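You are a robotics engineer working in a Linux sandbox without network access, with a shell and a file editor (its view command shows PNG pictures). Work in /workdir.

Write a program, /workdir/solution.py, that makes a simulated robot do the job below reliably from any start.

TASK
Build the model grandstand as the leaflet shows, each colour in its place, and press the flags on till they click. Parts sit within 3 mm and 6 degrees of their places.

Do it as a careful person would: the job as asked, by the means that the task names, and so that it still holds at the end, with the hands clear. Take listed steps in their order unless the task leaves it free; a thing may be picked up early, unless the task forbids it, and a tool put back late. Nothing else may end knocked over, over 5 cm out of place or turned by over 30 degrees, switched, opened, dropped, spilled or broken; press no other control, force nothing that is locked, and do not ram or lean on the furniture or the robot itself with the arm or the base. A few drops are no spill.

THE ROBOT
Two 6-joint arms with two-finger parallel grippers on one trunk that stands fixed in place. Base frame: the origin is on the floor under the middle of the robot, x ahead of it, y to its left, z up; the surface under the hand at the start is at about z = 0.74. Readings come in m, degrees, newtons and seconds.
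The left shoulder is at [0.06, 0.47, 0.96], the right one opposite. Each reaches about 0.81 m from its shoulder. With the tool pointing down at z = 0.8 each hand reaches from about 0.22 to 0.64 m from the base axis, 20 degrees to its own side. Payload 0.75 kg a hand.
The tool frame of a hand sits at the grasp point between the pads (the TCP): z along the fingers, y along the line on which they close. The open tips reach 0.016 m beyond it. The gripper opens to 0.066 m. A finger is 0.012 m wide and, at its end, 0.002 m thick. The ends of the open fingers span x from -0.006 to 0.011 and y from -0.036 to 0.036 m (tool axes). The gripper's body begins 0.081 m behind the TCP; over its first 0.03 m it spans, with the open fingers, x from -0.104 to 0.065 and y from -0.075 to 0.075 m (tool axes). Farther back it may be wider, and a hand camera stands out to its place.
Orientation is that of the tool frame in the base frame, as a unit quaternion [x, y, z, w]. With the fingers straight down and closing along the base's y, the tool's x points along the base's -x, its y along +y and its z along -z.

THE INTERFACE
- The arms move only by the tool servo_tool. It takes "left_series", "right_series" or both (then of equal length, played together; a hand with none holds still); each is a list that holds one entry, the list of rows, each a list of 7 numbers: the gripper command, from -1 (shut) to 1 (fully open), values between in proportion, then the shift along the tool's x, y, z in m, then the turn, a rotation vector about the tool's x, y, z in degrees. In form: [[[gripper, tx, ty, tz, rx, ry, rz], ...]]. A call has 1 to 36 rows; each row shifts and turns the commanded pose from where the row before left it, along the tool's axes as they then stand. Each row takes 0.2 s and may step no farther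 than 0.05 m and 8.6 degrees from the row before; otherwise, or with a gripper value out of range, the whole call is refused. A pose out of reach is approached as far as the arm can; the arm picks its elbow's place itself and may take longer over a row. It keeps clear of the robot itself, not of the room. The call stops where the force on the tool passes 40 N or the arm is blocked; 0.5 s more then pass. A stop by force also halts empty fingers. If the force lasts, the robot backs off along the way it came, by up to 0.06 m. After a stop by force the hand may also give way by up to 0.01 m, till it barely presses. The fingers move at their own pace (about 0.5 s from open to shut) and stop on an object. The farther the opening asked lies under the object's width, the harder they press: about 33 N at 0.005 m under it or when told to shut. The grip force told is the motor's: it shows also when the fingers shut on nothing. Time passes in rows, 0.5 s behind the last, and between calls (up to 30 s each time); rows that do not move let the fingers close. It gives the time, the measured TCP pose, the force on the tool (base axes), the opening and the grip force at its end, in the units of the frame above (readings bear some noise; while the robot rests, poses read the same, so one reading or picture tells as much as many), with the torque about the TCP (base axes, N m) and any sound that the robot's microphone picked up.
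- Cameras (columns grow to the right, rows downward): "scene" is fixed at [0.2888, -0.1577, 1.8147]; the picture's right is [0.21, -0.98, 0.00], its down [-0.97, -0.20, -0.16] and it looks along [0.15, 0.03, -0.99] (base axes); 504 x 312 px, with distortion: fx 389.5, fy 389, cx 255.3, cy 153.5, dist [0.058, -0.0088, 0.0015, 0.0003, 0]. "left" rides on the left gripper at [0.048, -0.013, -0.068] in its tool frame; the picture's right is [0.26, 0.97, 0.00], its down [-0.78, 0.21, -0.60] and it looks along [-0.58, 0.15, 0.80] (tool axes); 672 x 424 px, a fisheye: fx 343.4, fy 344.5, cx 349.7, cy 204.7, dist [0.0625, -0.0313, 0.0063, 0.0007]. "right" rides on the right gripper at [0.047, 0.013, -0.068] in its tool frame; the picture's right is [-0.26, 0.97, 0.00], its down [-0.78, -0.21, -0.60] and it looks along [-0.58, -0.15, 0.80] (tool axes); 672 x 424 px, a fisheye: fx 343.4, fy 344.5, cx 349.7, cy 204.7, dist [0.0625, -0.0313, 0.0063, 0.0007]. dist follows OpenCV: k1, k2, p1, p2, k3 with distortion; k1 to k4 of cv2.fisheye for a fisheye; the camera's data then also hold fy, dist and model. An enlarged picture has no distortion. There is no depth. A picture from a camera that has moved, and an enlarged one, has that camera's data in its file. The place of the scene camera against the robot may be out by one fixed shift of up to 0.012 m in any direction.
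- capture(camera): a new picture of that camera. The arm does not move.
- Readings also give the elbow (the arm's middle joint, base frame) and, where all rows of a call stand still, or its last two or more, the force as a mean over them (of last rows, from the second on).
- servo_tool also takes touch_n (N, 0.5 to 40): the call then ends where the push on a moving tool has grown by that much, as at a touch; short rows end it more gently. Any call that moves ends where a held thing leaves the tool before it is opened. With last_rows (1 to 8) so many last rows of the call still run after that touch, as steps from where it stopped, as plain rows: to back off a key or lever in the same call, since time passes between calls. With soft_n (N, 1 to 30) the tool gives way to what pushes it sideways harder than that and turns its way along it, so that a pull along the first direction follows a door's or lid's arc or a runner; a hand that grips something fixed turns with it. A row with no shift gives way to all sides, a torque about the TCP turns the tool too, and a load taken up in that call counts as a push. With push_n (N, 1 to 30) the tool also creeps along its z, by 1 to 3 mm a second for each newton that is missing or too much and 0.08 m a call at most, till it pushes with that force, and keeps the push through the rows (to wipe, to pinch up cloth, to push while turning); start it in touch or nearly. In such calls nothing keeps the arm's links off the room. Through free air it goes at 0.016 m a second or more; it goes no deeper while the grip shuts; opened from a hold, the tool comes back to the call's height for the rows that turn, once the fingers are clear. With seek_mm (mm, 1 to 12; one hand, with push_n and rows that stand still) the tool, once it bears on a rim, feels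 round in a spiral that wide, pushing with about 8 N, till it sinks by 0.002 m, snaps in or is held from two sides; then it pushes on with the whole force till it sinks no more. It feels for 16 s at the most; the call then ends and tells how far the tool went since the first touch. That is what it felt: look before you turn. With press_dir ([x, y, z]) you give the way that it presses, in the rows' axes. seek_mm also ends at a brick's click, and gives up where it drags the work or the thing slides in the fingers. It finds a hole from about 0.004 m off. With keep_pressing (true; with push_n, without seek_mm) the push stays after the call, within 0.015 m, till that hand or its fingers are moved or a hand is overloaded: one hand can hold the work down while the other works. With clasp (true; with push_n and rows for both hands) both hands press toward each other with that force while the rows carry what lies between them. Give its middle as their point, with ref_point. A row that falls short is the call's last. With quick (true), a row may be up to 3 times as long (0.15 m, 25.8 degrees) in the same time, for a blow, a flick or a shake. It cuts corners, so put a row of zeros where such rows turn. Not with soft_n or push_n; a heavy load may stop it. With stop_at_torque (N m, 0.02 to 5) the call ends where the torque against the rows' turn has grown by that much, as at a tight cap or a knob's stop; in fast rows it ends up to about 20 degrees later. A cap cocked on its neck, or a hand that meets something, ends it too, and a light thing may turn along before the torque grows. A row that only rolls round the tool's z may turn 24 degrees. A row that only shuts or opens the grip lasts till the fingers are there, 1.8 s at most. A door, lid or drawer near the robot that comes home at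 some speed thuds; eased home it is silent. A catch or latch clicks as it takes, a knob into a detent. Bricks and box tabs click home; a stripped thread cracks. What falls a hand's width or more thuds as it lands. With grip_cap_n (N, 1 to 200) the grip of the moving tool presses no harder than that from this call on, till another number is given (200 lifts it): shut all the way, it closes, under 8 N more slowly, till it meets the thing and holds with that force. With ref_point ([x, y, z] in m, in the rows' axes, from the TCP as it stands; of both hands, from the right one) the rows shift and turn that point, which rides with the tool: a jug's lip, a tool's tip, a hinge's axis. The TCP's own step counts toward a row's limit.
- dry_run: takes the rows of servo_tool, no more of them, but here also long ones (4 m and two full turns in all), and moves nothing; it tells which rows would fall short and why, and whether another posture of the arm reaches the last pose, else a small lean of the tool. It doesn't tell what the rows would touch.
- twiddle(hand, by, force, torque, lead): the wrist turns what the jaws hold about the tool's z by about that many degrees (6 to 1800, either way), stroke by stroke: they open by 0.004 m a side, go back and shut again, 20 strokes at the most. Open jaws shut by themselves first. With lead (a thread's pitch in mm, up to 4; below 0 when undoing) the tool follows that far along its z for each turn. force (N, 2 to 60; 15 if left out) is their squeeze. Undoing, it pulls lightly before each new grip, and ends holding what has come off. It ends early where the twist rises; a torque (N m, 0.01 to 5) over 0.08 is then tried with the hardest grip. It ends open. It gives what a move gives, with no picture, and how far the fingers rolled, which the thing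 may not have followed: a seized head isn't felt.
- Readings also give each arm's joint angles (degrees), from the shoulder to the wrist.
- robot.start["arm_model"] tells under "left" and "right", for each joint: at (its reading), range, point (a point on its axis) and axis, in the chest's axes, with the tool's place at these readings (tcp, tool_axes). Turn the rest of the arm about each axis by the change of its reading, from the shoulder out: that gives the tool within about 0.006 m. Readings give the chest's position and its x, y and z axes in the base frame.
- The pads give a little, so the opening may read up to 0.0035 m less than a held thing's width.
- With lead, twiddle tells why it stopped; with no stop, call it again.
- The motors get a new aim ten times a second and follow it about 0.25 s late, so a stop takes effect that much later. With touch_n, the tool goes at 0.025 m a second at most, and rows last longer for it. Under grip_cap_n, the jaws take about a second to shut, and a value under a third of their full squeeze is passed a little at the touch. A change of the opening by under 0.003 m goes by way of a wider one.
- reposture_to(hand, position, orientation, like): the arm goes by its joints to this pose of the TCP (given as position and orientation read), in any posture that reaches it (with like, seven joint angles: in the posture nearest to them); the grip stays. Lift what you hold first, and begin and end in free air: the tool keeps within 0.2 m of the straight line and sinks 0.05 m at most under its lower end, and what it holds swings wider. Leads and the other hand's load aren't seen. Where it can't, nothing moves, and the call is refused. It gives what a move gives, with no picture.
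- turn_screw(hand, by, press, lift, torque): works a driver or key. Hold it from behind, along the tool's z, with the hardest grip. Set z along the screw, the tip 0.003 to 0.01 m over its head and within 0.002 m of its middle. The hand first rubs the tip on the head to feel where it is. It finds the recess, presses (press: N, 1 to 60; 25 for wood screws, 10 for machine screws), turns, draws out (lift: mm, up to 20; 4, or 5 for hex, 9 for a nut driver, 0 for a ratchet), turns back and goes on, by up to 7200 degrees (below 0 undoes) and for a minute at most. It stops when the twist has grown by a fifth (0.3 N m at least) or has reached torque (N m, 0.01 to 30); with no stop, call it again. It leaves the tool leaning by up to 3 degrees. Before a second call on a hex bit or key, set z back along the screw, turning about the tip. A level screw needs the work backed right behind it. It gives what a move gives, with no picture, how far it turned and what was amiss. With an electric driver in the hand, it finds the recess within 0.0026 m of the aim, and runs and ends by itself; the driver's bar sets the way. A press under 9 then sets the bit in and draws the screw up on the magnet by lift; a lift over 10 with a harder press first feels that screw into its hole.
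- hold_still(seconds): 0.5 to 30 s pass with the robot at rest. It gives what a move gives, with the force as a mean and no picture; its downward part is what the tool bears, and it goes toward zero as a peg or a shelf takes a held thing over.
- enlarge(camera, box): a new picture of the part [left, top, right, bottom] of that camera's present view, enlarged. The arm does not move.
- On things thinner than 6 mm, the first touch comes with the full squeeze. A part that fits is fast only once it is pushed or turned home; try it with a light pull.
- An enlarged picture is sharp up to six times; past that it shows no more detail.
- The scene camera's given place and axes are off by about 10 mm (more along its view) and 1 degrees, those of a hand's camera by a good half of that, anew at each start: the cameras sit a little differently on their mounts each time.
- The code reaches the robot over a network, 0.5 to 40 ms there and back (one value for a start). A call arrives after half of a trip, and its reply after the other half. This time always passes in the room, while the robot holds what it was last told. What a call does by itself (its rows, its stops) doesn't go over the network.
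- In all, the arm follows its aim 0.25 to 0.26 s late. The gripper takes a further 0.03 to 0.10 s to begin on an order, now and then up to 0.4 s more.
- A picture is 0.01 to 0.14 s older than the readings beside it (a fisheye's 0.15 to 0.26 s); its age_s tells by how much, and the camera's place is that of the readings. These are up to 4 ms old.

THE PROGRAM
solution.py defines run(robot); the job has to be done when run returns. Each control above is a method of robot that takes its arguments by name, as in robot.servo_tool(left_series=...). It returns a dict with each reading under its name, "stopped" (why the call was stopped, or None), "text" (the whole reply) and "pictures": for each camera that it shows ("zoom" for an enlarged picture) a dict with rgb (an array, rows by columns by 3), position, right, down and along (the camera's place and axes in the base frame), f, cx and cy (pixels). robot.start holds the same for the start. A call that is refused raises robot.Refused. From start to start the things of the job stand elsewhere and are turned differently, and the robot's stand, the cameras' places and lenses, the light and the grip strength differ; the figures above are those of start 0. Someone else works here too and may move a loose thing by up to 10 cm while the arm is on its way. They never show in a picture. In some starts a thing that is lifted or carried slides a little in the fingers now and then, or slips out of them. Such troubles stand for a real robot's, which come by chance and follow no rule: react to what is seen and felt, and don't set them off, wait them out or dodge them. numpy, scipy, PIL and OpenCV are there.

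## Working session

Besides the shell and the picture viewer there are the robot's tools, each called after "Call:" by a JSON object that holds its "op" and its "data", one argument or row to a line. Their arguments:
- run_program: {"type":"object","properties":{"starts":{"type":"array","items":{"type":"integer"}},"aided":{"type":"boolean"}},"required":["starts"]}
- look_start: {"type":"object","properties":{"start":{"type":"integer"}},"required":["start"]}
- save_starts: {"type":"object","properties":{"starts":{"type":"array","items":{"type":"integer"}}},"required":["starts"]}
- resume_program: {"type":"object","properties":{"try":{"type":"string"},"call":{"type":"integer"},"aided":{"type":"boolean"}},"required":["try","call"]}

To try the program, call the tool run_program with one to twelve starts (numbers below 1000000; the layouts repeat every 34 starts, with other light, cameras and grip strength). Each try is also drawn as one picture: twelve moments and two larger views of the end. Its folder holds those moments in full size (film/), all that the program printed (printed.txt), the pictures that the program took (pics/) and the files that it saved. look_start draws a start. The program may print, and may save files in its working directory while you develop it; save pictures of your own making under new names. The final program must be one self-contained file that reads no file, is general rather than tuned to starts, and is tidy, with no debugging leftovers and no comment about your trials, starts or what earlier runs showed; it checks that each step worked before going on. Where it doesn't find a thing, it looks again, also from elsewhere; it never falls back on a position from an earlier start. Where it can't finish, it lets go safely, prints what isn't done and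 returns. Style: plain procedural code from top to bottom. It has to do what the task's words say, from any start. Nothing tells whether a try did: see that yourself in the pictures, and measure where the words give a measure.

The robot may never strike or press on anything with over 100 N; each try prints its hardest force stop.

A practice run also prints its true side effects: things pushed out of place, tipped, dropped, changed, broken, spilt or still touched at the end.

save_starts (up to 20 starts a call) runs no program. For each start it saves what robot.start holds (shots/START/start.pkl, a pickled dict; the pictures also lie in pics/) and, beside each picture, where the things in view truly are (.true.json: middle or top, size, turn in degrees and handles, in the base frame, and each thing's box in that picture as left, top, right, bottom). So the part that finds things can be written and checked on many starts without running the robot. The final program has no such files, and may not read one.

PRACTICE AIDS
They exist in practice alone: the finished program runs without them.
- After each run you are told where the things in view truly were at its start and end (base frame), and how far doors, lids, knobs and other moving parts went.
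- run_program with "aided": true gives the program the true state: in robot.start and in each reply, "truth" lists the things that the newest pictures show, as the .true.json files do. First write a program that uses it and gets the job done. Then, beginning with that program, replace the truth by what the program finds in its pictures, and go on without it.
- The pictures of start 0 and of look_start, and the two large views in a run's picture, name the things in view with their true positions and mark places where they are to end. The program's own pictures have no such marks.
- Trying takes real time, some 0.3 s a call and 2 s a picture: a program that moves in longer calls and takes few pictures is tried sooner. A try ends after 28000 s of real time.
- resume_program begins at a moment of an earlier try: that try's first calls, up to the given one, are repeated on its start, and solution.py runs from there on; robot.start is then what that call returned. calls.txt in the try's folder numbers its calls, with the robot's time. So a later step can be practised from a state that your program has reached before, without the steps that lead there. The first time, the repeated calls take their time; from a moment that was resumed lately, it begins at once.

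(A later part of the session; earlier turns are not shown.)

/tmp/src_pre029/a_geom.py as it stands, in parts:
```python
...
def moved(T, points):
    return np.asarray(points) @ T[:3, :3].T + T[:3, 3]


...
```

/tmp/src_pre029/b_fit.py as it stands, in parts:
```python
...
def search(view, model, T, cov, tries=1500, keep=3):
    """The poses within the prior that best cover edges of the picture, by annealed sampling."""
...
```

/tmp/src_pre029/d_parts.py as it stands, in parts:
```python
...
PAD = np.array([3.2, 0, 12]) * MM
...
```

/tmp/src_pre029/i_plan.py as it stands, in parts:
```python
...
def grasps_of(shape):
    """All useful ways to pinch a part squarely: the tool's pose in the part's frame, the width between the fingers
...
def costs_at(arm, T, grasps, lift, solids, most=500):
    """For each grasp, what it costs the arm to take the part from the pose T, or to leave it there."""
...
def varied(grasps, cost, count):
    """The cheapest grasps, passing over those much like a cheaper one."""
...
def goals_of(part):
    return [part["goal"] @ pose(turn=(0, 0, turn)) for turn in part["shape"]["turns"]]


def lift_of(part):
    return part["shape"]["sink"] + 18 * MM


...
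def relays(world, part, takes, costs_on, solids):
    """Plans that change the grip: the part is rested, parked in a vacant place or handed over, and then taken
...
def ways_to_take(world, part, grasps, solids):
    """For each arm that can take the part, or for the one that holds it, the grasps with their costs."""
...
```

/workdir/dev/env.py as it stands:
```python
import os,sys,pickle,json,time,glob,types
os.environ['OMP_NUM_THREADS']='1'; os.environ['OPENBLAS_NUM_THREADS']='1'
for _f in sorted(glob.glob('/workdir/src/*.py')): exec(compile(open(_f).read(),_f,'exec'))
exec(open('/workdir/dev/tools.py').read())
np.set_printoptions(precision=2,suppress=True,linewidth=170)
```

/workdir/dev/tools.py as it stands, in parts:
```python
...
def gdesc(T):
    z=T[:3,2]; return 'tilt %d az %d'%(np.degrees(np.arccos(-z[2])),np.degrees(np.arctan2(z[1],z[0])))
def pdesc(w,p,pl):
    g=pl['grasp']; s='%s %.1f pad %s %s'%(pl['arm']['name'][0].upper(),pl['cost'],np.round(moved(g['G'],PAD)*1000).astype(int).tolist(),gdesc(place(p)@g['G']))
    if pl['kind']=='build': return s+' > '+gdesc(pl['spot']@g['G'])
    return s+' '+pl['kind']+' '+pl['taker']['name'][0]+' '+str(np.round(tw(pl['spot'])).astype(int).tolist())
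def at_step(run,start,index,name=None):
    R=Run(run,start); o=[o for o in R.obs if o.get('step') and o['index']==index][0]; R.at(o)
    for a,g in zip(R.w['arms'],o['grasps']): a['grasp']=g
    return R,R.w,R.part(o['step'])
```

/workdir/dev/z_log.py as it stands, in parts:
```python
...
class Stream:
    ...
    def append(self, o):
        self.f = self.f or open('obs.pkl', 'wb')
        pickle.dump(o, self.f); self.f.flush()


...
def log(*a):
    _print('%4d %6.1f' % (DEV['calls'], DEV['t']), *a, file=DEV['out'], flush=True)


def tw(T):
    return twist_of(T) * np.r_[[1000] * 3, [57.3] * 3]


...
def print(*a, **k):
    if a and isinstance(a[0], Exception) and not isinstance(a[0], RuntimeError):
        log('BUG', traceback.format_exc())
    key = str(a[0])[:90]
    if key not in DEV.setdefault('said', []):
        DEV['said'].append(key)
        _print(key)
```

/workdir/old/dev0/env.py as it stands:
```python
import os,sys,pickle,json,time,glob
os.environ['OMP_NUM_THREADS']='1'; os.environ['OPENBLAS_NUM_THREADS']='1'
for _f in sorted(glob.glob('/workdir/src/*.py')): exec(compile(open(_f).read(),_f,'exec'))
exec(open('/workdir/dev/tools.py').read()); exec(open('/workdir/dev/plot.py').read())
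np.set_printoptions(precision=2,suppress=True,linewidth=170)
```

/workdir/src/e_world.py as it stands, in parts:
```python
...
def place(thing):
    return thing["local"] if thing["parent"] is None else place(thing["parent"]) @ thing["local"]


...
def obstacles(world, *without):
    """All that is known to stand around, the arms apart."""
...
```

View /tmp/m.png

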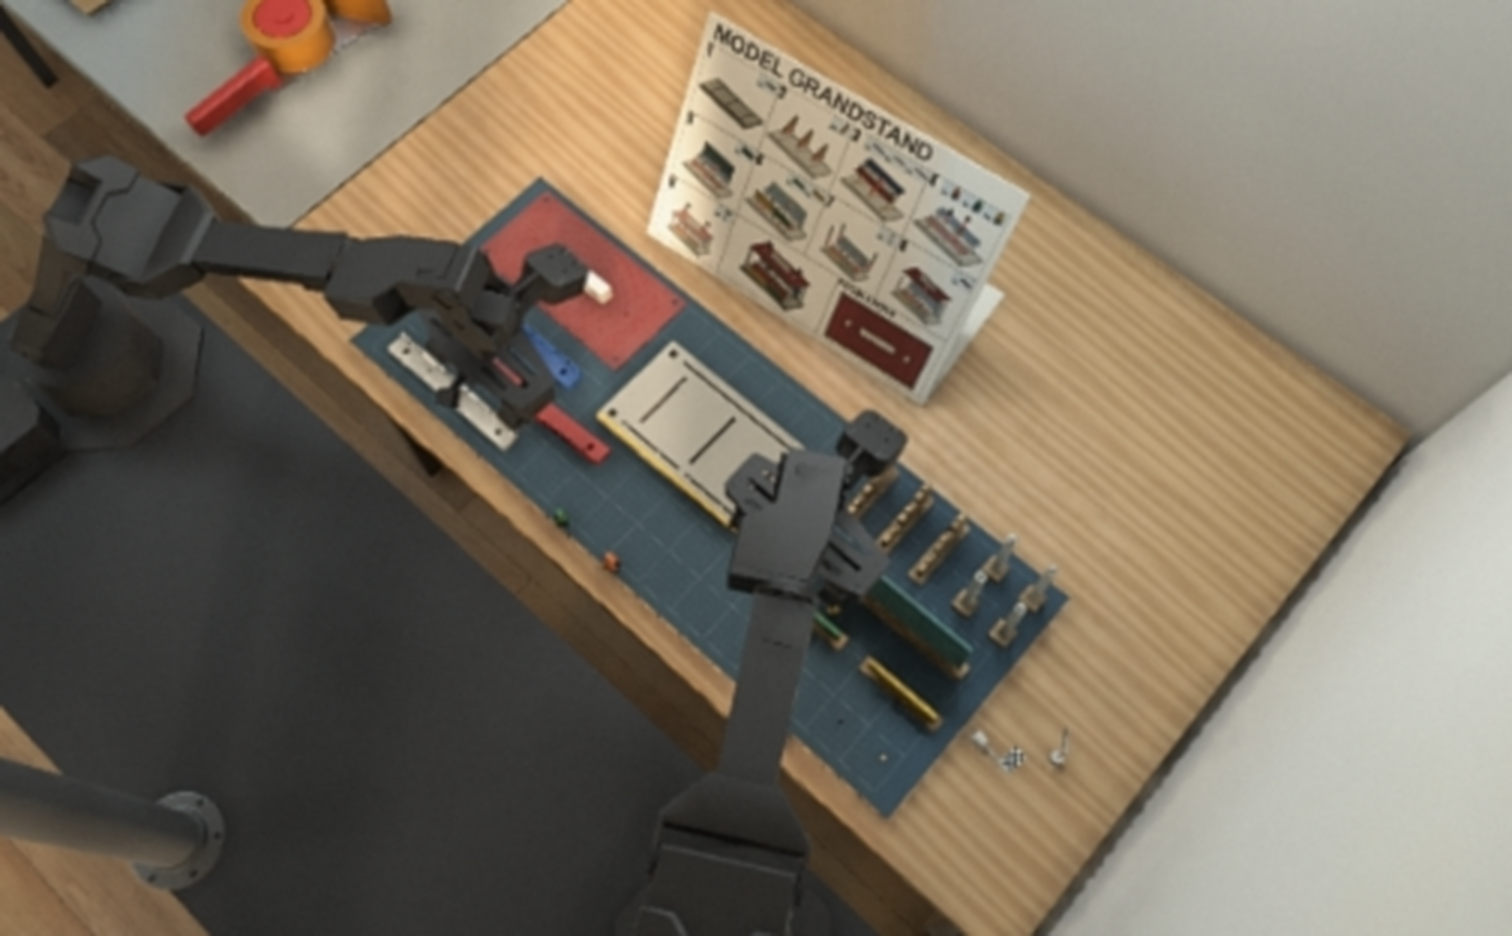

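```bash
cd /workdir && grep -h "pin .* flag True" runs/02[5-9]_start*/log.txt -H | sed 's/.*runs\///' | awk '{print}' | cut -c1-150 | awk -F'[][]' '{split($4,a," "); if (sqrt(a[4]^2+a[5]^2)>30) print}' ; for d in runs/015_start*; do grep -H "pin .* flag True" $d/log.txt 2>/dev/null| cut -c1-170 | awk -F'[][]' '{split($4,a," "); if (sqrt(a[4]^2+a[5]^2)>30) print}'; done
cat > /tmp/t.py <<'E'
exec(open('/workdir/dev/env.py').read())
R,w,p=at_step(29,39,685)
print(tw(p['local'])); print(place(p)[:3,:3])
sh=p['shape']
for r in sh['rests']: print('rest',r[:3,:3].round(2).tolist(), r[2,3])
grasps=grasps_of(sh); solids=obstacles(w,p); lift=lift_of(p)
takes=ways_to_take(w,p,grasps,solids)
for arm,own in takes:
    print(arm['name'],len(own['G']))
    for k in varied(own,own['cost'],30): print('  ',round(own['cost'][k],1),moved(own['G'][k],PAD)*1000,'z',own['G'][k][:3,2],'y',own['G'][k][:3,1],gdesc(place(p)@own['G'][k]))
goals=[place(p['support'])@g for g in goals_of(p)]
placing = grasps["cost"] + [np.min([costs_at(arm, goal, grasps, lift, solids, 400) for goal in goals], 0) for arm in w["arms"]]
for arm,c in zip(w['arms'],placing):
    print('placing',arm['name'])
    for k in varied(grasps,c,20): print('  ',round(c[k],1),moved(grasps['G'][k],PAD)*1000,'z',grasps['G'][k][:3,2],'y',grasps['G'][k][:3,1])
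for pl in relays(w,p,takes,placing,solids): print(pl['kind'],pl['cost'], pdesc(w,p,pl) if np.isfinite(pl['cost']) else '')
E
python /tmp/t.py
```

```text
026_start1/log.txt:  64   80.9 pin 64 right flag True [ 188. -400.  -19.] [ 160.27 -407.36  -16.53  -29.61   92.81   27.11]
027_start35/log.txt:  32   58.5 pin 32 left flag True [-146.  354.   -4.] [-117.84  343.64  -15.43  -77.41  -63.23   88.97]
027_start35/log.txt:  45   74.8 pin 45 right flag True [ 188. -399.  -19.] [ 160.88 -407.2   -16.77  -29.9    92.27   27.07]
029_start39/log.txt:  41   57.7 pin 41 right flag True [ -71. -449.    3.] [ -61.95 -444.5   -16.56   67.28  -77.39   60.71]
029_start43/log.txt:  59   83.4 pin 59 right flag True [ 177. -433.  -19.] [ 153.23 -419.82  -16.61    5.55   95.71   -4.69]
runs/015_start1/log.txt:  52   76.5 pin 52 right flag True [ 186. -399.  -20.] [ 159.48 -406.53  -14.6   -24.82   94.55   31.57]
runs/015_start5/log.txt:  34   57.9 pin 34 left flag True [ -55. -467.  -20.] [ -60.56 -442.79  -16.68   67.13  -77.49   60.6 ]
[-181.72 -145.58   -9.8    96.98  -55.99   86.08]
[[ 0.06 -0.87  0.49]
 [-0.1  -0.5  -0.86]
 [ 0.99 -0.   -0.12]]
rest [[-0.12, -0.0, -0.99], [0.0, 1.0, -0.0], [0.99, 0.0, -0.12]] 0.00789745815678377
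rest [[-0.12, 0.0, 0.99], [0.0, 1.0, 0.0], [-0.99, 0.0, -0.12]] 0.007897458156783771
rest [[1.0, -0.0, 0.0], [0.0, -0.12, 0.99], [-0.0, -0.99, -0.12]] 0.00789745815678377
rest [[1.0, 0.0, 0.0], [0.0, 0.46, -0.89], [0.0, 0.89, 0.46]] 0.005680699224966734
rest [[1.0, 0.0, 0.0], [0.0, 1.0, 0.0], [0.0, 0.0, 1.0]] -0.0
right 199
   1.0 [ 2.  -0.   6.5] z [-1.  0.  0.] y [-0. -1. -0.] tilt 6 az 119
   1.0 [ 2.  -0.   6.5] z [-1.  0.  0.] y [0. 1. 0.] tilt 6 az 119
   1.1 [ 2.  -0.   6.5] z [-0.97  0.    0.26] y [0. 1. 0.] tilt 8 az -60
   1.1 [ 2.  -0.   6.5] z [-0.97  0.    0.26] y [-0. -1. -0.] tilt 8 az -60
   1.3 [ 2.  -0.   6.5] z [-0.97  0.   -0.26] y [-0. -1. -0.] tilt 21 az 119
   1.3 [ 2.  -0.   6.5] z [-0.97  0.   -0.26] y [0. 1. 0.] tilt 21 az 119
   1.4 [ 2.  -0.   6.5] z [-0.87  0.    0.5 ] y [-0. -1. -0.] tilt 23 az -60
   1.6 [ 2.  -0.   6.5] z [-0.87  0.   -0.5 ] y [-0. -1. -0.] tilt 36 az 119
   1.6 [ 2.  -0.   6.5] z [-0.87  0.   -0.5 ] y [0. 1. 0.] tilt 36 az 119
   1.9 [ 2.  -0.   6.5] z [-0.71  0.   -0.71] y [0. 1. 0.] tilt 51 az 119
   4.0 [ 0.  0. 10.] z [-0.87  0.    0.5 ] y [0. 1. 0.] tilt 23 az -60
placing left
placing right
   0.9 [0.  0.  8.5] z [ 0. -0. -1.] y [1. 0. 0.]
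   0.9 [0.  0.  8.5] z [ 0. -0. -1.] y [-1. -0.  0.]
   1.2 [ 0.  0. 10.] z [ 0.    0.26 -0.97] y [1. 0. 0.]
   1.2 [ 0.  0. 10.] z [ 0.    0.26 -0.97] y [-1. -0. -0.]
   1.5 [ 0.  0. 10.] z [ 0.   -0.26 -0.97] y [1. 0. 0.]
   1.5 [ 0.  0. 10.] z [ 0.    0.5  -0.87] y [1. 0. 0.]
   1.5 [ 0.  0. 10.] z [ 0.    0.5  -0.87] y [-1. -0. -0.]
   1.6 [ 0.  0. 10.] z [ 0.   -0.26 -0.97] y [-1. -0.  0.]
   1.8 [ 0.  0. 10.] z [ 0.    0.71 -0.71] y [1. 0. 0.]
   1.8 [ 0.  0. 10.] z [ 0.71 -0.   -0.71] y [-0. -1.  0.]
   1.8 [ 0.  0. 10.] z [ 0.    0.71 -0.71] y [-1. -0. -0.]
   1.8 [-2.   0.   8.5] z [ 0.5  -0.   -0.87] y [-0. -1.  0.]
   1.9 [ 0.  0. 10.] z [ 0.    0.87 -0.5 ] y [1. 0. 0.]
   1.9 [ 0.  0. 10.] z [ 0.    0.87 -0.5 ] y [-1. -0. -0.]
   2.0 [ 0.  0. 10.] z [ 0.87 -0.   -0.5 ] y [-0. -1.  0.]
   2.0 [ 0.  0. 10.] z [ 0.87 -0.   -0.5 ] y [0. 1. 0.]
   2.0 [-2.  0. 10.] z [ 0.71 -0.   -0.71] y [0. 1. 0.]
   2.5 [ 0.  0. 10.] z [ 0.    0.97 -0.26] y [-1. -0. -0.]
rest inf 
park inf 
hand inf 
rest inf 
park inf 
```

```bash
cd /workdir && ls dev && cat src/f_room.py src/g_move.py
```

```text
basem.py
calib.py
cols.py
e1.py
e2.py
e3.py
e4.py
e5.py
e6.py
e7.py
e8.py
env.py
fing2.py
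fingm.py
hunt.py
kin0.py
lg.sh
lib0.py
mkdrop.py
partm.py
plot.py
pp.py
resume.py
sm.sh
sub.py
t_blob.py
t_blob2.py
t_drift.py
t_fp.py
t_hunt.py
t_hunt2.py
t_hunt3.py
t_hunt4.py
t_ins.py
t_jumps.py
t_pin.py
t_pin2.py
t_plate.py
t_release.py
t_rows.py
t_show.py
t_spin.py
t_trim.py
t_weigh.py
tools.py
v.py
x1.py
x2.py
x3.py
x4.py
x_drop.py
x_move.py
x_resume.py
z_log.py


# ---------------------------------------------------------------- room to move

FAR = 0.04
SIGHT = about(0, 19.0)


def hand_clouds(Ts, width):
    """Points on the gripper at many poses, piece by piece, each with the room that it needs."""
    shift = Ts[:, None, :3, 1] * np.reshape(width, (-1, 1, 1)) / 2
    return [(swept(Ts, points) + side * shift, pad) for points, side, pad in gripper_skin()]


def arm_clouds(arm, Ts, width, load=None):
    """The same with the forearm, and with the part that the hand carries."""
    _, elbow, wrist, _ = forward(arm, joints_for(arm, Ts)[0])
    clouds = hand_clouds(Ts, width) + [(np.linspace(elbow, wrist, 7, axis=1), 0.05)]
    return clouds + ([(swept(Ts @ load["local"], load["shape"]["skin"]), 0.0)] if load else [])


def clearance(clouds, solids):
    """For each pose, the least distance between its points and the solids."""
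    least = np.full(len(clouds[0][0]), FAR)
    low, high = np.array([s["corners"].min(0) for s in solids]), np.array([s["corners"].max(0) for s in solids])
    for cloud, pad in clouds:
        gaps = np.maximum(low - cloud.max(1)[:, None], cloud.min(1)[:, None] - high).max(-1) - pad
        for k in np.flatnonzero((gaps < least[:, None]).any(0)):
            near = (gaps[:, k] < least) & (least > -5 * MM)
            least[near] = np.minimum(least[near], -depth_in(solids[k], cloud[near]).max(1) - pad)
    return least


def surroundings(world, arm, *without):
    """The obstacles and the other arm."""
    other = other_arm(world, arm)
    return obstacles(world, *without) + arm_solids(world, other, place(other["hand"]))


def aimed(position, yaw=0.0, tilt=0.0):
    """The tool pointing down, tilted away from the robot and then turned."""
    return poses(about(2, yaw) @ about(1, 180.0 - tilt), position)


def home(arm):
    return aimed((0.27, np.copysign(0.40, arm["shoulder"][1]), 1.03))


def way_through(arm, stops):
    """Tool poses in small steps of the joints through the stops, and the length of each step."""
    q = joints_for(arm, np.array(stops))[0]
    steps = [q[:1]] + [np.linspace(a, b, int(np.abs(b - a).max() / 1.5) + 3)[1:] for a, b in zip(q, q[1:])]
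    Ts = forward(arm, np.concatenate(steps))[0]
    reach = 0.07 + (2 * arm["held"]["shape"]["radius"] if arm["held"] else 0)
    shifts = np.linalg.norm(np.diff(Ts[:, :3, 3], axis=0), axis=1)
    turns = Rotation.from_matrix(np.swapaxes(Ts[:-1, :3, :3], 1, 2) @ Ts[1:, :3, :3]).magnitude()
    return Ts, np.maximum(shifts + reach * turns, 0.26 * turns)


def quickest(arm, ways, solids):
    """The quickest free one of the ways, at a speed that suits the room along it, as one pose for each row."""
    best, least = None, np.inf
    for Ts, lengths in sorted((way_through(arm, stops) for stops in ways), key=lambda way: way[1].sum()):
        if lengths.sum() / 0.03 > 0.8 * least:
            break
        room = clearance(arm_clouds(arm, Ts, arm["width"], arm["held"]), solids)
        travelled = np.r_[0, np.cumsum(lengths)]
        wanted = np.minimum(room[0] + 0.15 * travelled, room[-1] + 0.15 * (travelled[-1] - travelled)) - 2 * MM
        rows = np.r_[0, np.cumsum(lengths / np.clip(0.8 * np.minimum(room[1:], room[:-1]), 0.005, 0.03))]
        cost = rows[-1] + 15 * max(0, (np.minimum(wanted, 0.015) - room).max() / MM)
        if (room > np.minimum(wanted, 0.007)).all() and cost < least:
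            least, count = cost, int(rows[-1]) + 1
            at = np.interp(np.r_[1:count, count - 0.3, count] / count * rows[-1], rows, np.arange(len(rows)))
            q = joints_for(arm, Ts)[0]
            best = forward(arm, np.transpose([np.interp(at, np.arange(len(q)), joint) for joint in q.T]))[0]
    return best


def route(world, arm, goal, detours=0):
    """A free way to a tool pose, or None. Where the plain ways are blocked, so many random detours are tried."""
    start, solids = place(arm["hand"]), surroundings(world, arm, arm["held"])

    def lifted(T, height, inward):
        return pose(height * (UP + inward * unit((arm["shoulder"] - T[:3, 3]) * (1, 1, 0)))) @ T

    def reachable(options):
        return [stops for stops in options if all(joints_for(arm, T)[1] > -2 for T in stops)]

    def detour():
        a, b = joints_for(arm, np.array([start, goal]))[0]
        T = forward(arm, a + RANDOM.uniform(size=6) * (b - a) + RANDOM.normal(size=6) * (10, 8, 8, 15, 15, 20))[0]
        return [lifted(T, RANDOM.uniform(0.03, 0.2), RANDOM.uniform(-0.3, 0.7))]

    firsts, lasts = (reachable([[]] + [[lifted(T, *lift)] for lift in ((0.04, 0), (0.09, 0), (0.09, 0.6), (0.17, 0.4))]
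                               + [[T @ pose((0, 0, -0.05)), lifted(T @ pose((0, 0, -0.05)), 0.06, 0.3)]]) for T in (start, goal))
    way = quickest(arm, [[start, *first, *middle, *last[::-1], goal]
                         for first in firsts for middle in ([], [home(arm)]) for last in lasts], solids)
    if way is None and detours:
        way = quickest(arm, [[start, *firsts[RANDOM.integers(len(firsts))], *middle, *lasts[RANDOM.integers(len(lasts))][::-1], goal]
                             for middle in reachable([detour() for _ in range(detours)])], solids)
    return way


def viewpoints(world, arm, points, distance, slopes, solids, across=()):
    """Tool poses from which the arm's camera sees the points past its open fingers, with their costs, best first.
    Slopes are the heights of view to choose from, the best one first; `across` holds lines of sight to differ from."""
    middle, whole, mount = points.mean(0), world["robot"].start["pictures"][arm["name"]], arm["camera"]["local"]
    far, slope, bearing, roll = np.meshgrid(distance * np.array([1, 1.25, 1.6, 2.1]), slopes, np.arange(0, 360, 15.0),
                                            np.arange(0, 360, 20.0), indexing="ij")
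    R = about(2, bearing) @ about(1, 90.0 + slope) @ about(2, roll)
    cameras = poses(R @ SIGHT.T, middle - far[..., None] * R[..., 2]).reshape(-1, 4, 4)
    Ts = cameras @ inv(mount)
    q, room = joints_for(arm, Ts)
    cost = (2 * np.log(far / distance) + ((slope - slopes[0]) / 40) ** 2).ravel()
    cost += np.exp(-room / 5) + np.abs(q - arm["joints"]).max(1) / 250
    ids = np.flatnonzero(room > 2)
    eyes, which = np.unique(cameras[ids, :3, 3].round(6), axis=0, return_inverse=True)
    free = np.array([~shaded(solids, eye, points + 3 * MM * unit(eye - points)) for eye in eyes]).reshape(-1, len(points))[which]
    P = (points - cameras[ids, None, :3, 3]) @ cameras[ids, :3, :3]
    free &= in_picture(whole, to_pixels(whole, P), 10)
    free &= ~shaded(gripper_solids(inv(mount), OPEN, 2 * MM)[:8], np.zeros(3), P.reshape(-1, 3)).reshape(free.shape)
    cost[ids] -= 3 * np.log(free.mean(1) + 0.02)
    sights = unit(middle - cameras[ids, :3, 3])
    for sight in across:
        cost[ids] += 2 * (sights @ sight) ** 6 + 0.5 * (sights @ sight) ** 2
    ids = ids[np.argsort(cost[ids])[:400]]
    room = clearance(arm_clouds(arm, Ts[ids], OPEN), solids)
    cost[ids] += 40 * (FAR - room)
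    ids = ids[room > 0.02]
    ids = ids[np.argsort(cost[ids])]
    return Ts[ids], cost[ids]


# ---------------------------------------------------------------- moving

JITTER = np.array([0.07, 0.15, 0.2, 0.12, 0.15, 0.12])
CLOSE_ENOUGH = np.array([0.03, 0.05, 0.05, 0.08, 0.08, 0.1])


def line(A, B, step):
    """Poses from A (left out) to B, at most a step apart."""
    shift, turn = B[:3, 3] - A[:3, 3], turn_of(inv(A) @ B)
    count = int(max(norm(shift), norm(turn) * 0.0057) / step) + 1
    return np.array([pose(shift * k / count) @ A @ pose(turn=turn * k / count) for k in range(1, count + 1)])


def send(world, arm, commands, still):
    """Plays the commanded poses, in steps rounded as the robot rounds them, and then some rows of rest."""
    rows = []
    for target in commands:
        for T in line(arm["command"], target, 0.047):
            step = inv(arm["command"]) @ T
            shift, turn = step[:3, 3].round(4), turn_of(step).round(2)
            rows.append([arm["grip"], *shift.tolist(), *turn.tolist()])
            arm["command"] = arm["command"] @ pose(shift, turn)
    rows += [[arm["grip"], 0, 0, 0, 0, 0, 0]] * still
    for first in range(0, len(rows), 36):
        reply = world["robot"].servo_tool(**{arm["name"] + "_series": [rows[first:first + 36]]})
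        for each in world["arms"]:
            note(world, each, reply)
        if reply["stopped"]:
            arm["command"] = arm["reading"]
        if arm["held"] and arm["held"]["clicks"] and re.search("snap|click", reply["text"].partition("heard")[2]):
            arm["held"]["clicked"] = True
        need(not reply["stopped"], f"the {arm['name']} arm was stopped: {reply['stopped']}")
        need(all(each["width"] > 1 * MM for each in world["arms"] if each["held"]), "a part has slipped from the fingers")
    return reply


def drive(world, arm, Ts, free=True):
    """Moves the tool through poses, with commands that make up for the arm's weight and friction.
    A move through free air also corrects each joint's trim and friction, by a Kalman filter of its own."""
    path, start, way, commands = readings_for(arm, Ts), arm["joints"], np.zeros(6), []
    at = start
    arm["lag doubt"] += np.diag([0.003, 0.0007]) ** 2 * min(np.abs(path[-1] - at).max(), 40) ** 2
    for q in path:
        moves = np.abs(q - at) > CLOSE_ENOUGH
        way, at = np.where(moves, np.sign(q - at), way), np.where(moves, q, at)
        commands.append(forward(arm, q + droop(arm, q) + arm["lag"][:, 0] + arm["lag"][:, 1] * way)[0])
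    reply = send(world, arm, commands, 2)
    if free:
        went = np.where(way, way, np.sign(arm["joints"] - start) * (np.abs(arm["joints"] - start) > 0.2))
        h = np.c_[np.abs(went), went]
        Ph = np.einsum("jab,jb->ja", arm["lag doubt"], h)
        gain = Ph / (np.sum(Ph * h, 1) + JITTER ** 2)[:, None]
        short = path[-1] - arm["joints"] - arm["lag"][:, 1] * (went - way)
        arm["lag"] = arm["lag"] + gain * np.clip(short, -0.6, 0.6)[:, None]
        arm["lag doubt"] = arm["lag doubt"] - gain[:, :, None] * Ph[:, None]
    return reply


def miss(A, B, points):
    """How far, at most, the points lie apart under two poses."""
    return np.linalg.norm(moved(A, points) - moved(B, points), axis=1).max()


def settle(world, arm, T, across, along):
    """Corrects the tool's pose till its pads lie where the pose T puts them, within so many mm across and along
    the fingers. A small miss across them is made up by the wrist alone, which moves more finely than the arm."""
    wrist = pose((0, 0, -arm["stem"]))
    for leniency in np.linspace(1, 2, 8):
        now = place(arm["hand"])
        off = moved(inv(now) @ T, PAD) - PAD
        if abs(off[2]) > leniency * along * MM or norm(off[:2]) > 5 * MM:
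            drive(world, arm, T[None], not arm["held"])
        elif norm(off[:2]) > leniency * across * MM:
            turn = np.degrees(np.cross(UP, off)) / (arm["stem"] + PAD[2])
            drive(world, arm, (now @ wrist @ pose(turn=turn) @ inv(wrist))[None], not arm["held"])
        else:
            break


def slide(world, arm, T, step=0.008, free=True):
    """Moves the tool along a straight line."""
    return drive(world, arm, line(place(arm["hand"]), T, step), free)


def set_fingers(world, arm, width):
    grip = float(np.clip(2 * width / OPEN - 1, -1, 1))
    if abs(grip - arm["grip"]) > 0.01:
        arm["grip"] = grip
        send(world, arm, [], 1)


def travel(world, arm, T):
    """Takes the tool to a pose along a free way; the other arm makes room if need be."""
    way, other = route(world, arm, T, 100), other_arm(world, arm)
    if way is None and miss(place(other["hand"]), home(other), PAD[None]) > 0.03:
        aside = route(world, other, home(other), 300)
        need(aside is not None, "the arms are in each other's way")
        drive(world, other, aside)
    if way is None:
        way = route(world, arm, T, 400)
    need(way is not None, f"the {arm['name']} arm has no free way")
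    drive(world, arm, way)


def go_home(world, arm):
    if miss(place(arm["hand"]), home(arm), PAD[None]) > 0.03:
        travel(world, arm, home(arm))
```

```bash
cd /workdir && cat src/e_world.py
```

```text
# ---------------------------------------------------------------- what is believed about the world
# Every thing has a pose in its parent's frame. One Kalman filter holds the errors of all these poses and of the arms.

FRICTION = np.array([0.16, 0.82, 0.28, 0.14, 0.14, 0.12])
WOBBLE = spread(1.8, 0.45)
SNUG = spread(0.2, 0.5)
CREEP = spread((0.2, 0.2, 0), (0, 0, 0.05))


def add_thing(world, parent, local, cov, **fields):
    first = len(world["cov"])
    world["cov"] = block_diag(world["cov"], cov)
    thing = dict(parent=parent, local=local, slot=slice(first, first + len(cov)), gain=np.eye(6), **fields)
    world["things"].append(thing)
    return thing


def place(thing):
    return thing["local"] if thing["parent"] is None else place(thing["parent"]) @ thing["local"]


def levers(world, thing):
    """The twist of a thing, in the robot's frame, per unit of each error."""
    H = np.zeros((6, len(world["cov"])))
    while thing is not None:
        H[:, thing["slot"]] = adjoint(place(thing)) @ thing["gain"]
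        thing = thing["parent"]
    return H


def relative(world, thing, other):
    """The twist of a thing against another, in its own frame, per unit of each error."""
    return adjoint(inv(place(thing))) @ (levers(world, thing) - levers(world, other))


def loosen(world, thing, cov):
    world["cov"][thing["slot"], thing["slot"]] += cov


def assume(world, thing, parent, local, cov):
    """Gives a thing a new pose and forgets the old one."""
    thing.update(parent=parent, local=local)
    world["cov"][thing["slot"]] = world["cov"][:, thing["slot"]] = 0
    loosen(world, thing, cov)


def attach(world, thing, parent):
    """From now on the thing moves with another parent."""
    F = np.eye(len(world["cov"]))
    F[thing["slot"]] = relative(world, thing, parent)
    world["cov"] = F @ world["cov"] @ F.T
    thing.update(local=inv(place(parent)) @ place(thing), parent=parent)


def spread_about(frame, shift_mm, turn_deg):
    """The covariance of a thing's twist, from standard deviations in a frame that has a pose in the thing's."""
    return adjoint(frame) @ spread(shift_mm, turn_deg) @ adjoint(frame).T


def locate(arm):
    """Sets the arm's pose, and how it depends on the arm's errors, from the joint readings."""
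    arm["local"] = true_tool(arm, arm["errors"])
    steps = [inv(arm["local"]) @ true_tool(arm, arm["errors"] + step) for step in np.eye(13) * 1e-5]
    arm["gain"] = np.array([twist_of(step) for step in steps]).T / 1e-5


def note(world, arm, reply):
    """Takes in a reply. What the arm's errors don't explain about the hand's pose fades as it moves on."""
    before, hand = arm["local"], arm["hand"]
    arm["reading"] = tool_reading(reply, arm["name"])
    arm["joints"], arm["width"] = joints_for(arm, arm["reading"])[0], reply[arm["name"] + "_width"]
    locate(arm)
    step = inv(before) @ arm["local"]
    kept = np.exp(-norm(step[:3, 3]) / 0.25 - norm(turn_of(step)) / 60 - 0.002)
    hand["local"] = from_twist(kept * twist_of(hand["local"]))
    world["cov"][hand["slot"]] *= kept
    world["cov"][:, hand["slot"]] *= kept
    loosen(world, hand, (1 - kept ** 2) * WOBBLE)


def add_arm(world, start, name):
    cov = np.diag(np.r_[[0.005] * 3, 1.0, 1.5, 1.5, 2.5, 2.5, 4, [0.7] * 4] ** 2)
    arm = add_thing(world, None, tool_reading(start, name), cov, errors=np.zeros(13), grip=1.0, held=None, grasp=None,
                    **arm_build(start, name))
    arm["lag"], arm["lag doubt"] = np.c_[np.zeros(6), FRICTION], np.array([np.diag([0.1, 0.2 * f]) ** 2 for f in FRICTION])
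    mount = inv(tool_reading(start, name)) @ camera_reading(start["pictures"][name])
    arm["hand"] = add_thing(world, arm, np.eye(4), WOBBLE)
    arm["camera"] = add_thing(world, arm["hand"], mount, spread((4, 4, 8), 0.6), white=np.array([0.04, -0.09, 5.1]))
    note(world, arm, start)
    arm["command"] = forward(arm, arm["joints"] + droop(arm, arm["joints"]))[0]
    return arm


def add_parts(world):
    """The parts in the leaflet's order, each with its place, and with its stand where it has one."""
    plate, parts = world["plate"], []

    def add(name, shape, paint, support, goal, stand=None, after=(), clicks=False):
        parts.append(add_thing(world, world["kit"], pose(np.r_[stand or (0, 0), MAT] * MM), spread(0.3, 1), name=name, shape=shape,
                               paint=paint, support=support, goal=pose(np.array(goal) * MM), after=after, clicks=clicks,
                               known=bool(stand), built=False, clicked=False, hints=[], steps=0, lay=np.eye(4), tried=np.eye(4), failed=[]))
        return parts[-1]

    frame, figure, board, post, flag = frame_shape(), figure_shape(), panel_shape(46, 32), post_shape(), flag_shape()
    for y, stand, name in zip(SLOTS[::-1], FRAME_STANDS, ("left", "middle", "right")):
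        add(name + " frame", frame, "wood", plate, (0, y, -SINK), stand)
    pegs = (-40, 40, -20)
    rows = [add(paint + " row", row_shape(pegs[k]), paint, plate, (26 * k - 26, 0, 28 + 17 * k - SINK), after=parts[:3])
            for k, paint in enumerate(("red", "white", "blue"))]
    for row, peg, paint in zip(rows, pegs, ("yellow", "green", "orange")):
        add(paint + " figure", figure, paint, row, (0, peg, 9), after=[row])
    add("wall", panel_shape(97, 100), "teal", plate, (53, 0, -SINK), WALL_STAND)
    for paint, y, stand in zip(("yellow", "green"), (51, -51), BOARD_STANDS):
        add(paint + " board", board, paint, plate, (-53, y, -SINK), stand)
    for corner, stand, name in zip(CORNERS, POST_STANDS, ("back left", "front left", "back right", "front right")):
        add(name + " post", post, "white", plate, (*corner, -SINK), stand)
    roof = add("roof", roof_shape(), "red", plate, (0, 0, 112 - SINK), after=parts[:])
    for y, name in ((81, "left"), (-81, "right")):
        add(name + " flag", flag, "white", roof, (0, y, 4), after=[roof], clicks=True)
    return parts


def make_world(robot):
    world = dict(robot=robot, cov=np.zeros((0, 0)), things=[], room=room_solids(),
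                 trunk=box((-150, 168), (-560, 560), (600, 890)), link=box((-38, 38), (-38, 38), (-30, 330)))
    world["arms"] = [add_arm(world, robot.start, name) for name in ("left", "right")]
    world["kit"] = add_thing(world, None, pose((0, 0, TABLE_TOP - TABLE * MM)), np.zeros((6, 6)),
                             name="kit", shape=kit_shape(), known=False)
    world["plate"] = add_thing(world, world["kit"], np.eye(4), CREEP, name="base plate", shape=plate_shape(), known=True)
    world["parts"] = add_parts(world)
    world["leaflet"] = add_thing(world, world["kit"], pose(np.array([180, 0, TABLE + 2]) * MM, (0, -62, 0)), np.zeros((6, 6)),
                                 name="leaflet", shape=leaflet_shape(), known=True)
    return world


def other_arm(world, arm):
    return world["arms"][arm is world["arms"][0]]


def gripper_solids(T, width, margin=0.0):
    return [placed(piece, T @ pose((0, side * width / 2, 0)), margin) for piece, side, _ in gripper()]


def arm_solids(world, arm, T, margin=0.0):
    """The gripper and the two links of an arm whose tool has the pose T."""
    _, elbow, wrist, axes = forward(arm, joints_for(arm, T)[0])
    solids = gripper_solids(T, arm["width"], margin)
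    for a, b in ((arm["shoulder"], elbow), (elbow, wrist)):
        z = unit(b - a)
        solids.append(placed(world["link"], poses(np.c_[np.cross(axes[0], z), axes[0], z], a), margin))
    return solids


def obstacles(world, *without):
    """All that is known to stand around, the arms apart."""
    if not world["kit"]["known"]:
        return [world["trunk"], box((150, 900), (-700, 700), (700, 880))]
    solids = [placed(world["trunk"], np.eye(4))] + [placed(s, place(world["kit"]), 0, paint) for s, paint in zip(world["room"], ("wood", "any"))]
    for thing in [world["kit"], world["plate"], world["leaflet"]] + world["parts"]:
        if thing["known"] and not any(thing is other for other in without):
            T, shape = place(thing), thing["shape"]
            frail = shape.get("frail") and not thing["built"]
            solids += [placed(s, T, 0, thing["paint"] if paint == "own" else paint, frail) for s, paint in zip(shape["bulk"], shape["paints"])]
    return solids


def standing(world, solids):
    """Those of the solids that rise above the mat."""
    floor = place(world["kit"])[2, 3] + (MAT + 2) * MM
    return [s for s in solids if s["corners"][:, 2].max() > floor]


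# ---------------------------------------------------------------- looking

def take_picture(world, arm, point=None, half=None):
    """A picture by the arm's camera: whole, or enlarged to about `half` on all sides of a point."""
    if point is None:
        pic = world["robot"].capture(camera=arm["name"])["pictures"][arm["name"]]
    else:
        whole, P = world["robot"].start["pictures"][arm["name"]], moved(inv(place(arm["camera"])), point)
        size = np.array(whole["rgb"].shape[1::-1])
        half = np.clip(half / norm(P) * whole["f"], 45, size[1] / 2 - 1)
        middle = np.clip(to_pixels(whole, P), half, size - half)
        frame = [int(v) for v in np.r_[middle - half, middle + half]]
        pic = world["robot"].enlarge(camera=arm["name"], box=frame)["pictures"]["zoom"]
    return dict(pic, camera=arm["camera"])


def view_of(world, pic, thing):
    """The picture, its camera's pose, and what may hide the thing in it."""
    blockers = standing(world, obstacles(world, thing)) if world["kit"]["known"] else []
    for arm in world["arms"]:
        if pic["camera"] is arm["camera"]:
            blockers += gripper_solids(place(arm["hand"]), arm["width"], 0.7 * MM)[:8]
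        else:
            blockers += arm_solids(world, arm, place(arm["hand"]), 1.5 * MM)
    return pic, place(pic["camera"]), blockers


def spread_in(world, thing, camera):
    """How the thing's twist against a camera depends on the errors, and its covariance."""
    H = relative(world, thing, camera)
    return H, H @ world["cov"] @ H.T + spread(0.04, 0.02)


def match(world, thing, pic, around=None):
    """Fits the thing to the picture, within what is believed about its pose and the camera's."""
    H, prior = spread_in(world, thing, pic["camera"])
    result = fit(view_of(world, pic, thing), thing["shape"], place(thing), prior, around)
    return dict(result, H=H, prior=prior, seen=inv(place(pic["camera"])) @ result["pose"])


def correct(world, change):
    """Takes a change of all the errors into the poses."""
    for thing in world["things"]:
        if "errors" in thing:
            thing["errors"] = thing["errors"] + change[thing["slot"]]
            locate(thing)
        else:
            thing["local"] = thing["local"] @ from_twist(change[thing["slot"]])


def learn(world, thing, camera, result):
    """The Kalman update by a fit."""
    gain = world["cov"] @ result["H"].T @ np.linalg.inv(result["prior"])
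    for _ in range(2):
        correct(world, gain @ twist_of(inv(place(thing)) @ place(camera) @ result["seen"]))
    cov = world["cov"] - gain @ (result["prior"] - result["cov"]) @ gain.T
    world["cov"] = (cov + cov.T) / 2


def learn_height(world, part, point, rise):
    """The Kalman update by a touch, which shows a point of the part to lie so much higher over its support."""
    up = place(part)[2, :3]
    h = np.r_[up, np.cross(point, up)] @ relative(world, part, part["support"])
    gain = world["cov"] @ h / (h @ world["cov"] @ h + (0.15 * MM) ** 2)
    correct(world, gain * rise)
    world["cov"] = world["cov"] - np.outer(gain, h @ world["cov"])


def weigh(world, sightings, doubts):
    """Takes in sightings of one moment, each a thing and a picture. If one fits badly, they are tried again with each
    doubt: things with more spread of their poses. A try counts by the edges that it matches beyond chance, less a
    handicap for straying from what was believed, which is small for a loose part. Gives the fits of the best try."""
    def belief():
        return world["cov"].copy(), [dict(each) for each in world["things"]]

    def believe(cov, things):
        world["cov"] = cov.copy()
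        for each, fields in zip(world["things"], things):
            each.update(fields)

    def attempt(order):
        results = []
        for thing, pic in order:
            result = match(world, thing, pic)
            if result["count"] >= 30:
                results.append(dict(result, thing=thing, pic=pic, weight=min(result["count"], 200)))
                if result["score"] > 0.4:
                    learn(world, thing, pic["camera"], result)
        gaps = [twist_of(inv(place(thing)) @ place(pic["camera"]) @ seen) for (thing, pic), seen in zip(sightings, expected)]
        strain = max(gap @ np.linalg.solve(prior, gap) for gap, prior in zip(gaps, priors))
        return dict(results=results, matched=sum(result["weight"] * (result["score"] - 0.35) for result in results),
                    weight=sum(result["weight"] for result in results), handicap=firmness * np.log1p(min(strain, 1500) / 10), belief=belief())

    def merit(one):
        return one["matched"] / max(first["weight"], one["weight"], 100) - one["handicap"]

    firmness = 0.05 if sightings[0][0].get("built", True) else 0.003
    expected = [inv(place(pic["camera"])) @ place(thing) for thing, pic in sightings]
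    priors = [spread_in(world, thing, pic["camera"])[1] for thing, pic in sightings]
    before = belief()
    best = first = attempt(sightings)
    for doubt in doubts:
        if any(result["score"] < 0.6 or result["strain"] > 25 for result in best["results"]):
            shown = [(result["thing"], result["pic"]) for result in first["results"]]
            for k in range(len(shown)):
                believe(*before)
                for thing, cov in doubt:
                    loosen(world, thing, cov)
                other = attempt(shown[k:] + shown[:k])
                best = other if other["matched"] > 0 and merit(other) > merit(best) + 0.04 * (best is first) else best
    believe(*best["belief"])
    return best["results"]


def observe(world, thing, pics, doubt=None):
    """Measures a thing in pictures. Gives how well it fits, from 0 to 1, or None where too little of it shows."""
    results = weigh(world, [(thing, pic) for pic in pics], [] if doubt is None else [[(thing, doubt)]])
    return np.mean([result["score"] for result in results]) if results else None


def find_plate(world, pic):
    """Searches a picture for the base plate all around its believed place, in case it has been pushed far."""
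    plate, doubt = world["plate"], spread((12, 12, 2), (0.6, 0.6, 5))
    view, steps = view_of(world, pic, plate), np.linspace(-0.09, 0.09, 7)
    fits = [fit(view, plate["shape"], place(plate) @ pose((x, y, 0)), doubt) for x in steps for y in steps]
    best = max(fits, key=lambda result: explained(view, plate["shape"], result["pose"]))
    if best["score"] > 0.6 and best["count"] > 200:
        flat = twist_of(inv(place(world["kit"])) @ best["pose"]) * (1, 1, 0, 0, 0, 1)
        assume(world, plate, world["kit"], from_twist(flat), spread((3, 3, 0), (0, 0, 1)))
        observe(world, plate, [pic])


def observe_kit(world, pic, *built):
    """Measures the base plate, the mat and some built parts, first the one that shows most. The plate may have slid."""
    plate, hand = world["plate"], (pic["camera"]["parent"], spread(5, 1.2))
    things = sorted((plate, world["kit"], *built),
                    key=lambda thing: -len(visible_edges(view_of(world, pic, thing), thing["shape"], place(thing), 500)[0]))
    results = weigh(world, [(thing, pic) for thing in things], [[hand], [hand, (plate, spread((7, 7, 0), (0, 0, 2)))]])
    if any(result["thing"] is plate and result["count"] > 200 and result["score"] < 0.33 for result in results):
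        find_plate(world, take_picture(world, pic["camera"]["parent"]["parent"]))


def observe_fingers(world, arm, pic):
    """Finds the camera's place on the hand from the outline of the open fingers."""
    hand, camera = arm["hand"], arm["camera"]
    H = relative(world, hand, camera)
    prior = H @ world["cov"] @ H.T + spread((0.7, 0.2, 0.7), 0.2)
    result = fit((pic, place(camera), []), finger_tips(arm["width"]), place(hand), prior)
    if result["score"] > 0.5:
        learn(world, hand, camera, dict(result, H=H, prior=prior, seen=inv(place(camera)) @ result["pose"]))
    return result["score"] > 0.5
```

```bash
cd /workdir && cat > /tmp/t.py <<'E'
import glob,re,numpy as np
seen={}
for f in sorted(glob.glob('/workdir/runs/0[12]*_start*/log.txt')):
    s=int(f.split('start')[1].split('/')[0])%34; d={}
    for l in open(f,errors='ignore'):
        if 'STEP' in l: break
        m=re.search(r'pin \d+ (.*?) True \[.*?\] \[(.*?)\]',l)
        if m and m[1] not in d: d[m[1]]=np.array(m[2].split(),float)
    if len(d)>=8: seen[s]=d
for s in sorted(seen):
    d=seen[s]; o=[]
    for k,v in d.items():
        if 'flag' in k or 'figure' in k: o.append('%s%s(%d,%d%s)'%(k[0],'F' if 'flag' in k else 'g',v[0],v[1],' LIE' if np.hypot(v[3],v[4])>20 else ''))
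        elif np.hypot(v[3],v[4])>5: o.append(k+' TILT '+str(v.round()))
    print(s,' '.join(sorted(o,key=lambda t:t[1])))
E
python /tmp/t.py
```

```text
0 lF(-120,-188) rF(-195,-166) gg(-43,-468) og(-57,-175) yg(-129,20)
1 lF(-117,343 LIE) rF(160,-407 LIE) yg(28,-518) gg(-140,40) og(-134,76)
2 lF(-172,-237) rF(-87,-43) yg(-95,-91) gg(-93,18) og(185,-234) blue row TILT [-50. 280. -19.  -0.  -5.  -0.]
3 lF(-113,-482) rF(-163,-523) yg(4,-491) gg(-119,-153) og(-186,-328) white row TILT [-198.  329.  -20.  -33.   -0.  176.]
4 lF(-143,-275) rF(-154,-5) yg(-203,-346 LIE) gg(3,-505) og(-171,45) white row TILT [-195.  220.  -19.  -25.   -1.  172.]
5 lF(-23,-523) rF(-61,-444 LIE) yg(-61,-236) gg(-188,62) og(-188,-17)
6 lF(-24,-165) yg(-173,-168) og(-112,-100) gg(-20,-521)
7 lF(-188,-426) rF(-124,-440) gg(-191,-29) yg(72,-330) og(-197,-231 LIE)
8 lF(120,-481) rF(58,-477) yg(-183,-439) gg(-124,-313) og(-32,-469)
9 lF(198,-337) rF(153,-419 LIE) yg(-6,-486) gg(-180,-418) og(-145,-346)
10 lF(-119,-383) rF(-45,-253) yg(-156,-443 LIE) gg(10,-489) og(-175,-46)
11 lF(-153,-260) rF(5,-494) gg(-123,-420) og(-185,85) yg(156,-329 LIE)
12 lF(-114,-394) rF(-97,-115) yg(-54,-470) gg(-121,48) og(-192,-94)
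13 lF(-5,-172) rF(-209,-296) yg(-190,-258) gg(-115,-115) og(141,-323 LIE)
14 lF(-183,-376) rF(-113,-110) yg(-210,-213) gg(-181,-496) og(141,-383 LIE)
15 lF(-110,-183) rF(-203,-324) gg(-215,-60) yg(-181,-488) og(8,-320)
16 lF(-80,-482) rF(218,-335) yg(169,-226) gg(22,-525) og(-179,-293)
17 lF(-108,-231) rF(88,-532) yg(-147,14) gg(-117,-136) og(-39,-468) white row TILT [-201.  243.  -22.    1.  -15.   -3.]
18 lF(-204,-181) rF(111,-463) yg(-125,-154) gg(-92,-497) og(-186,43)
19 lF(-114,-397) rF(-127,-499) yg(-155,-83) gg(-178,-331) og(-94,19)
```

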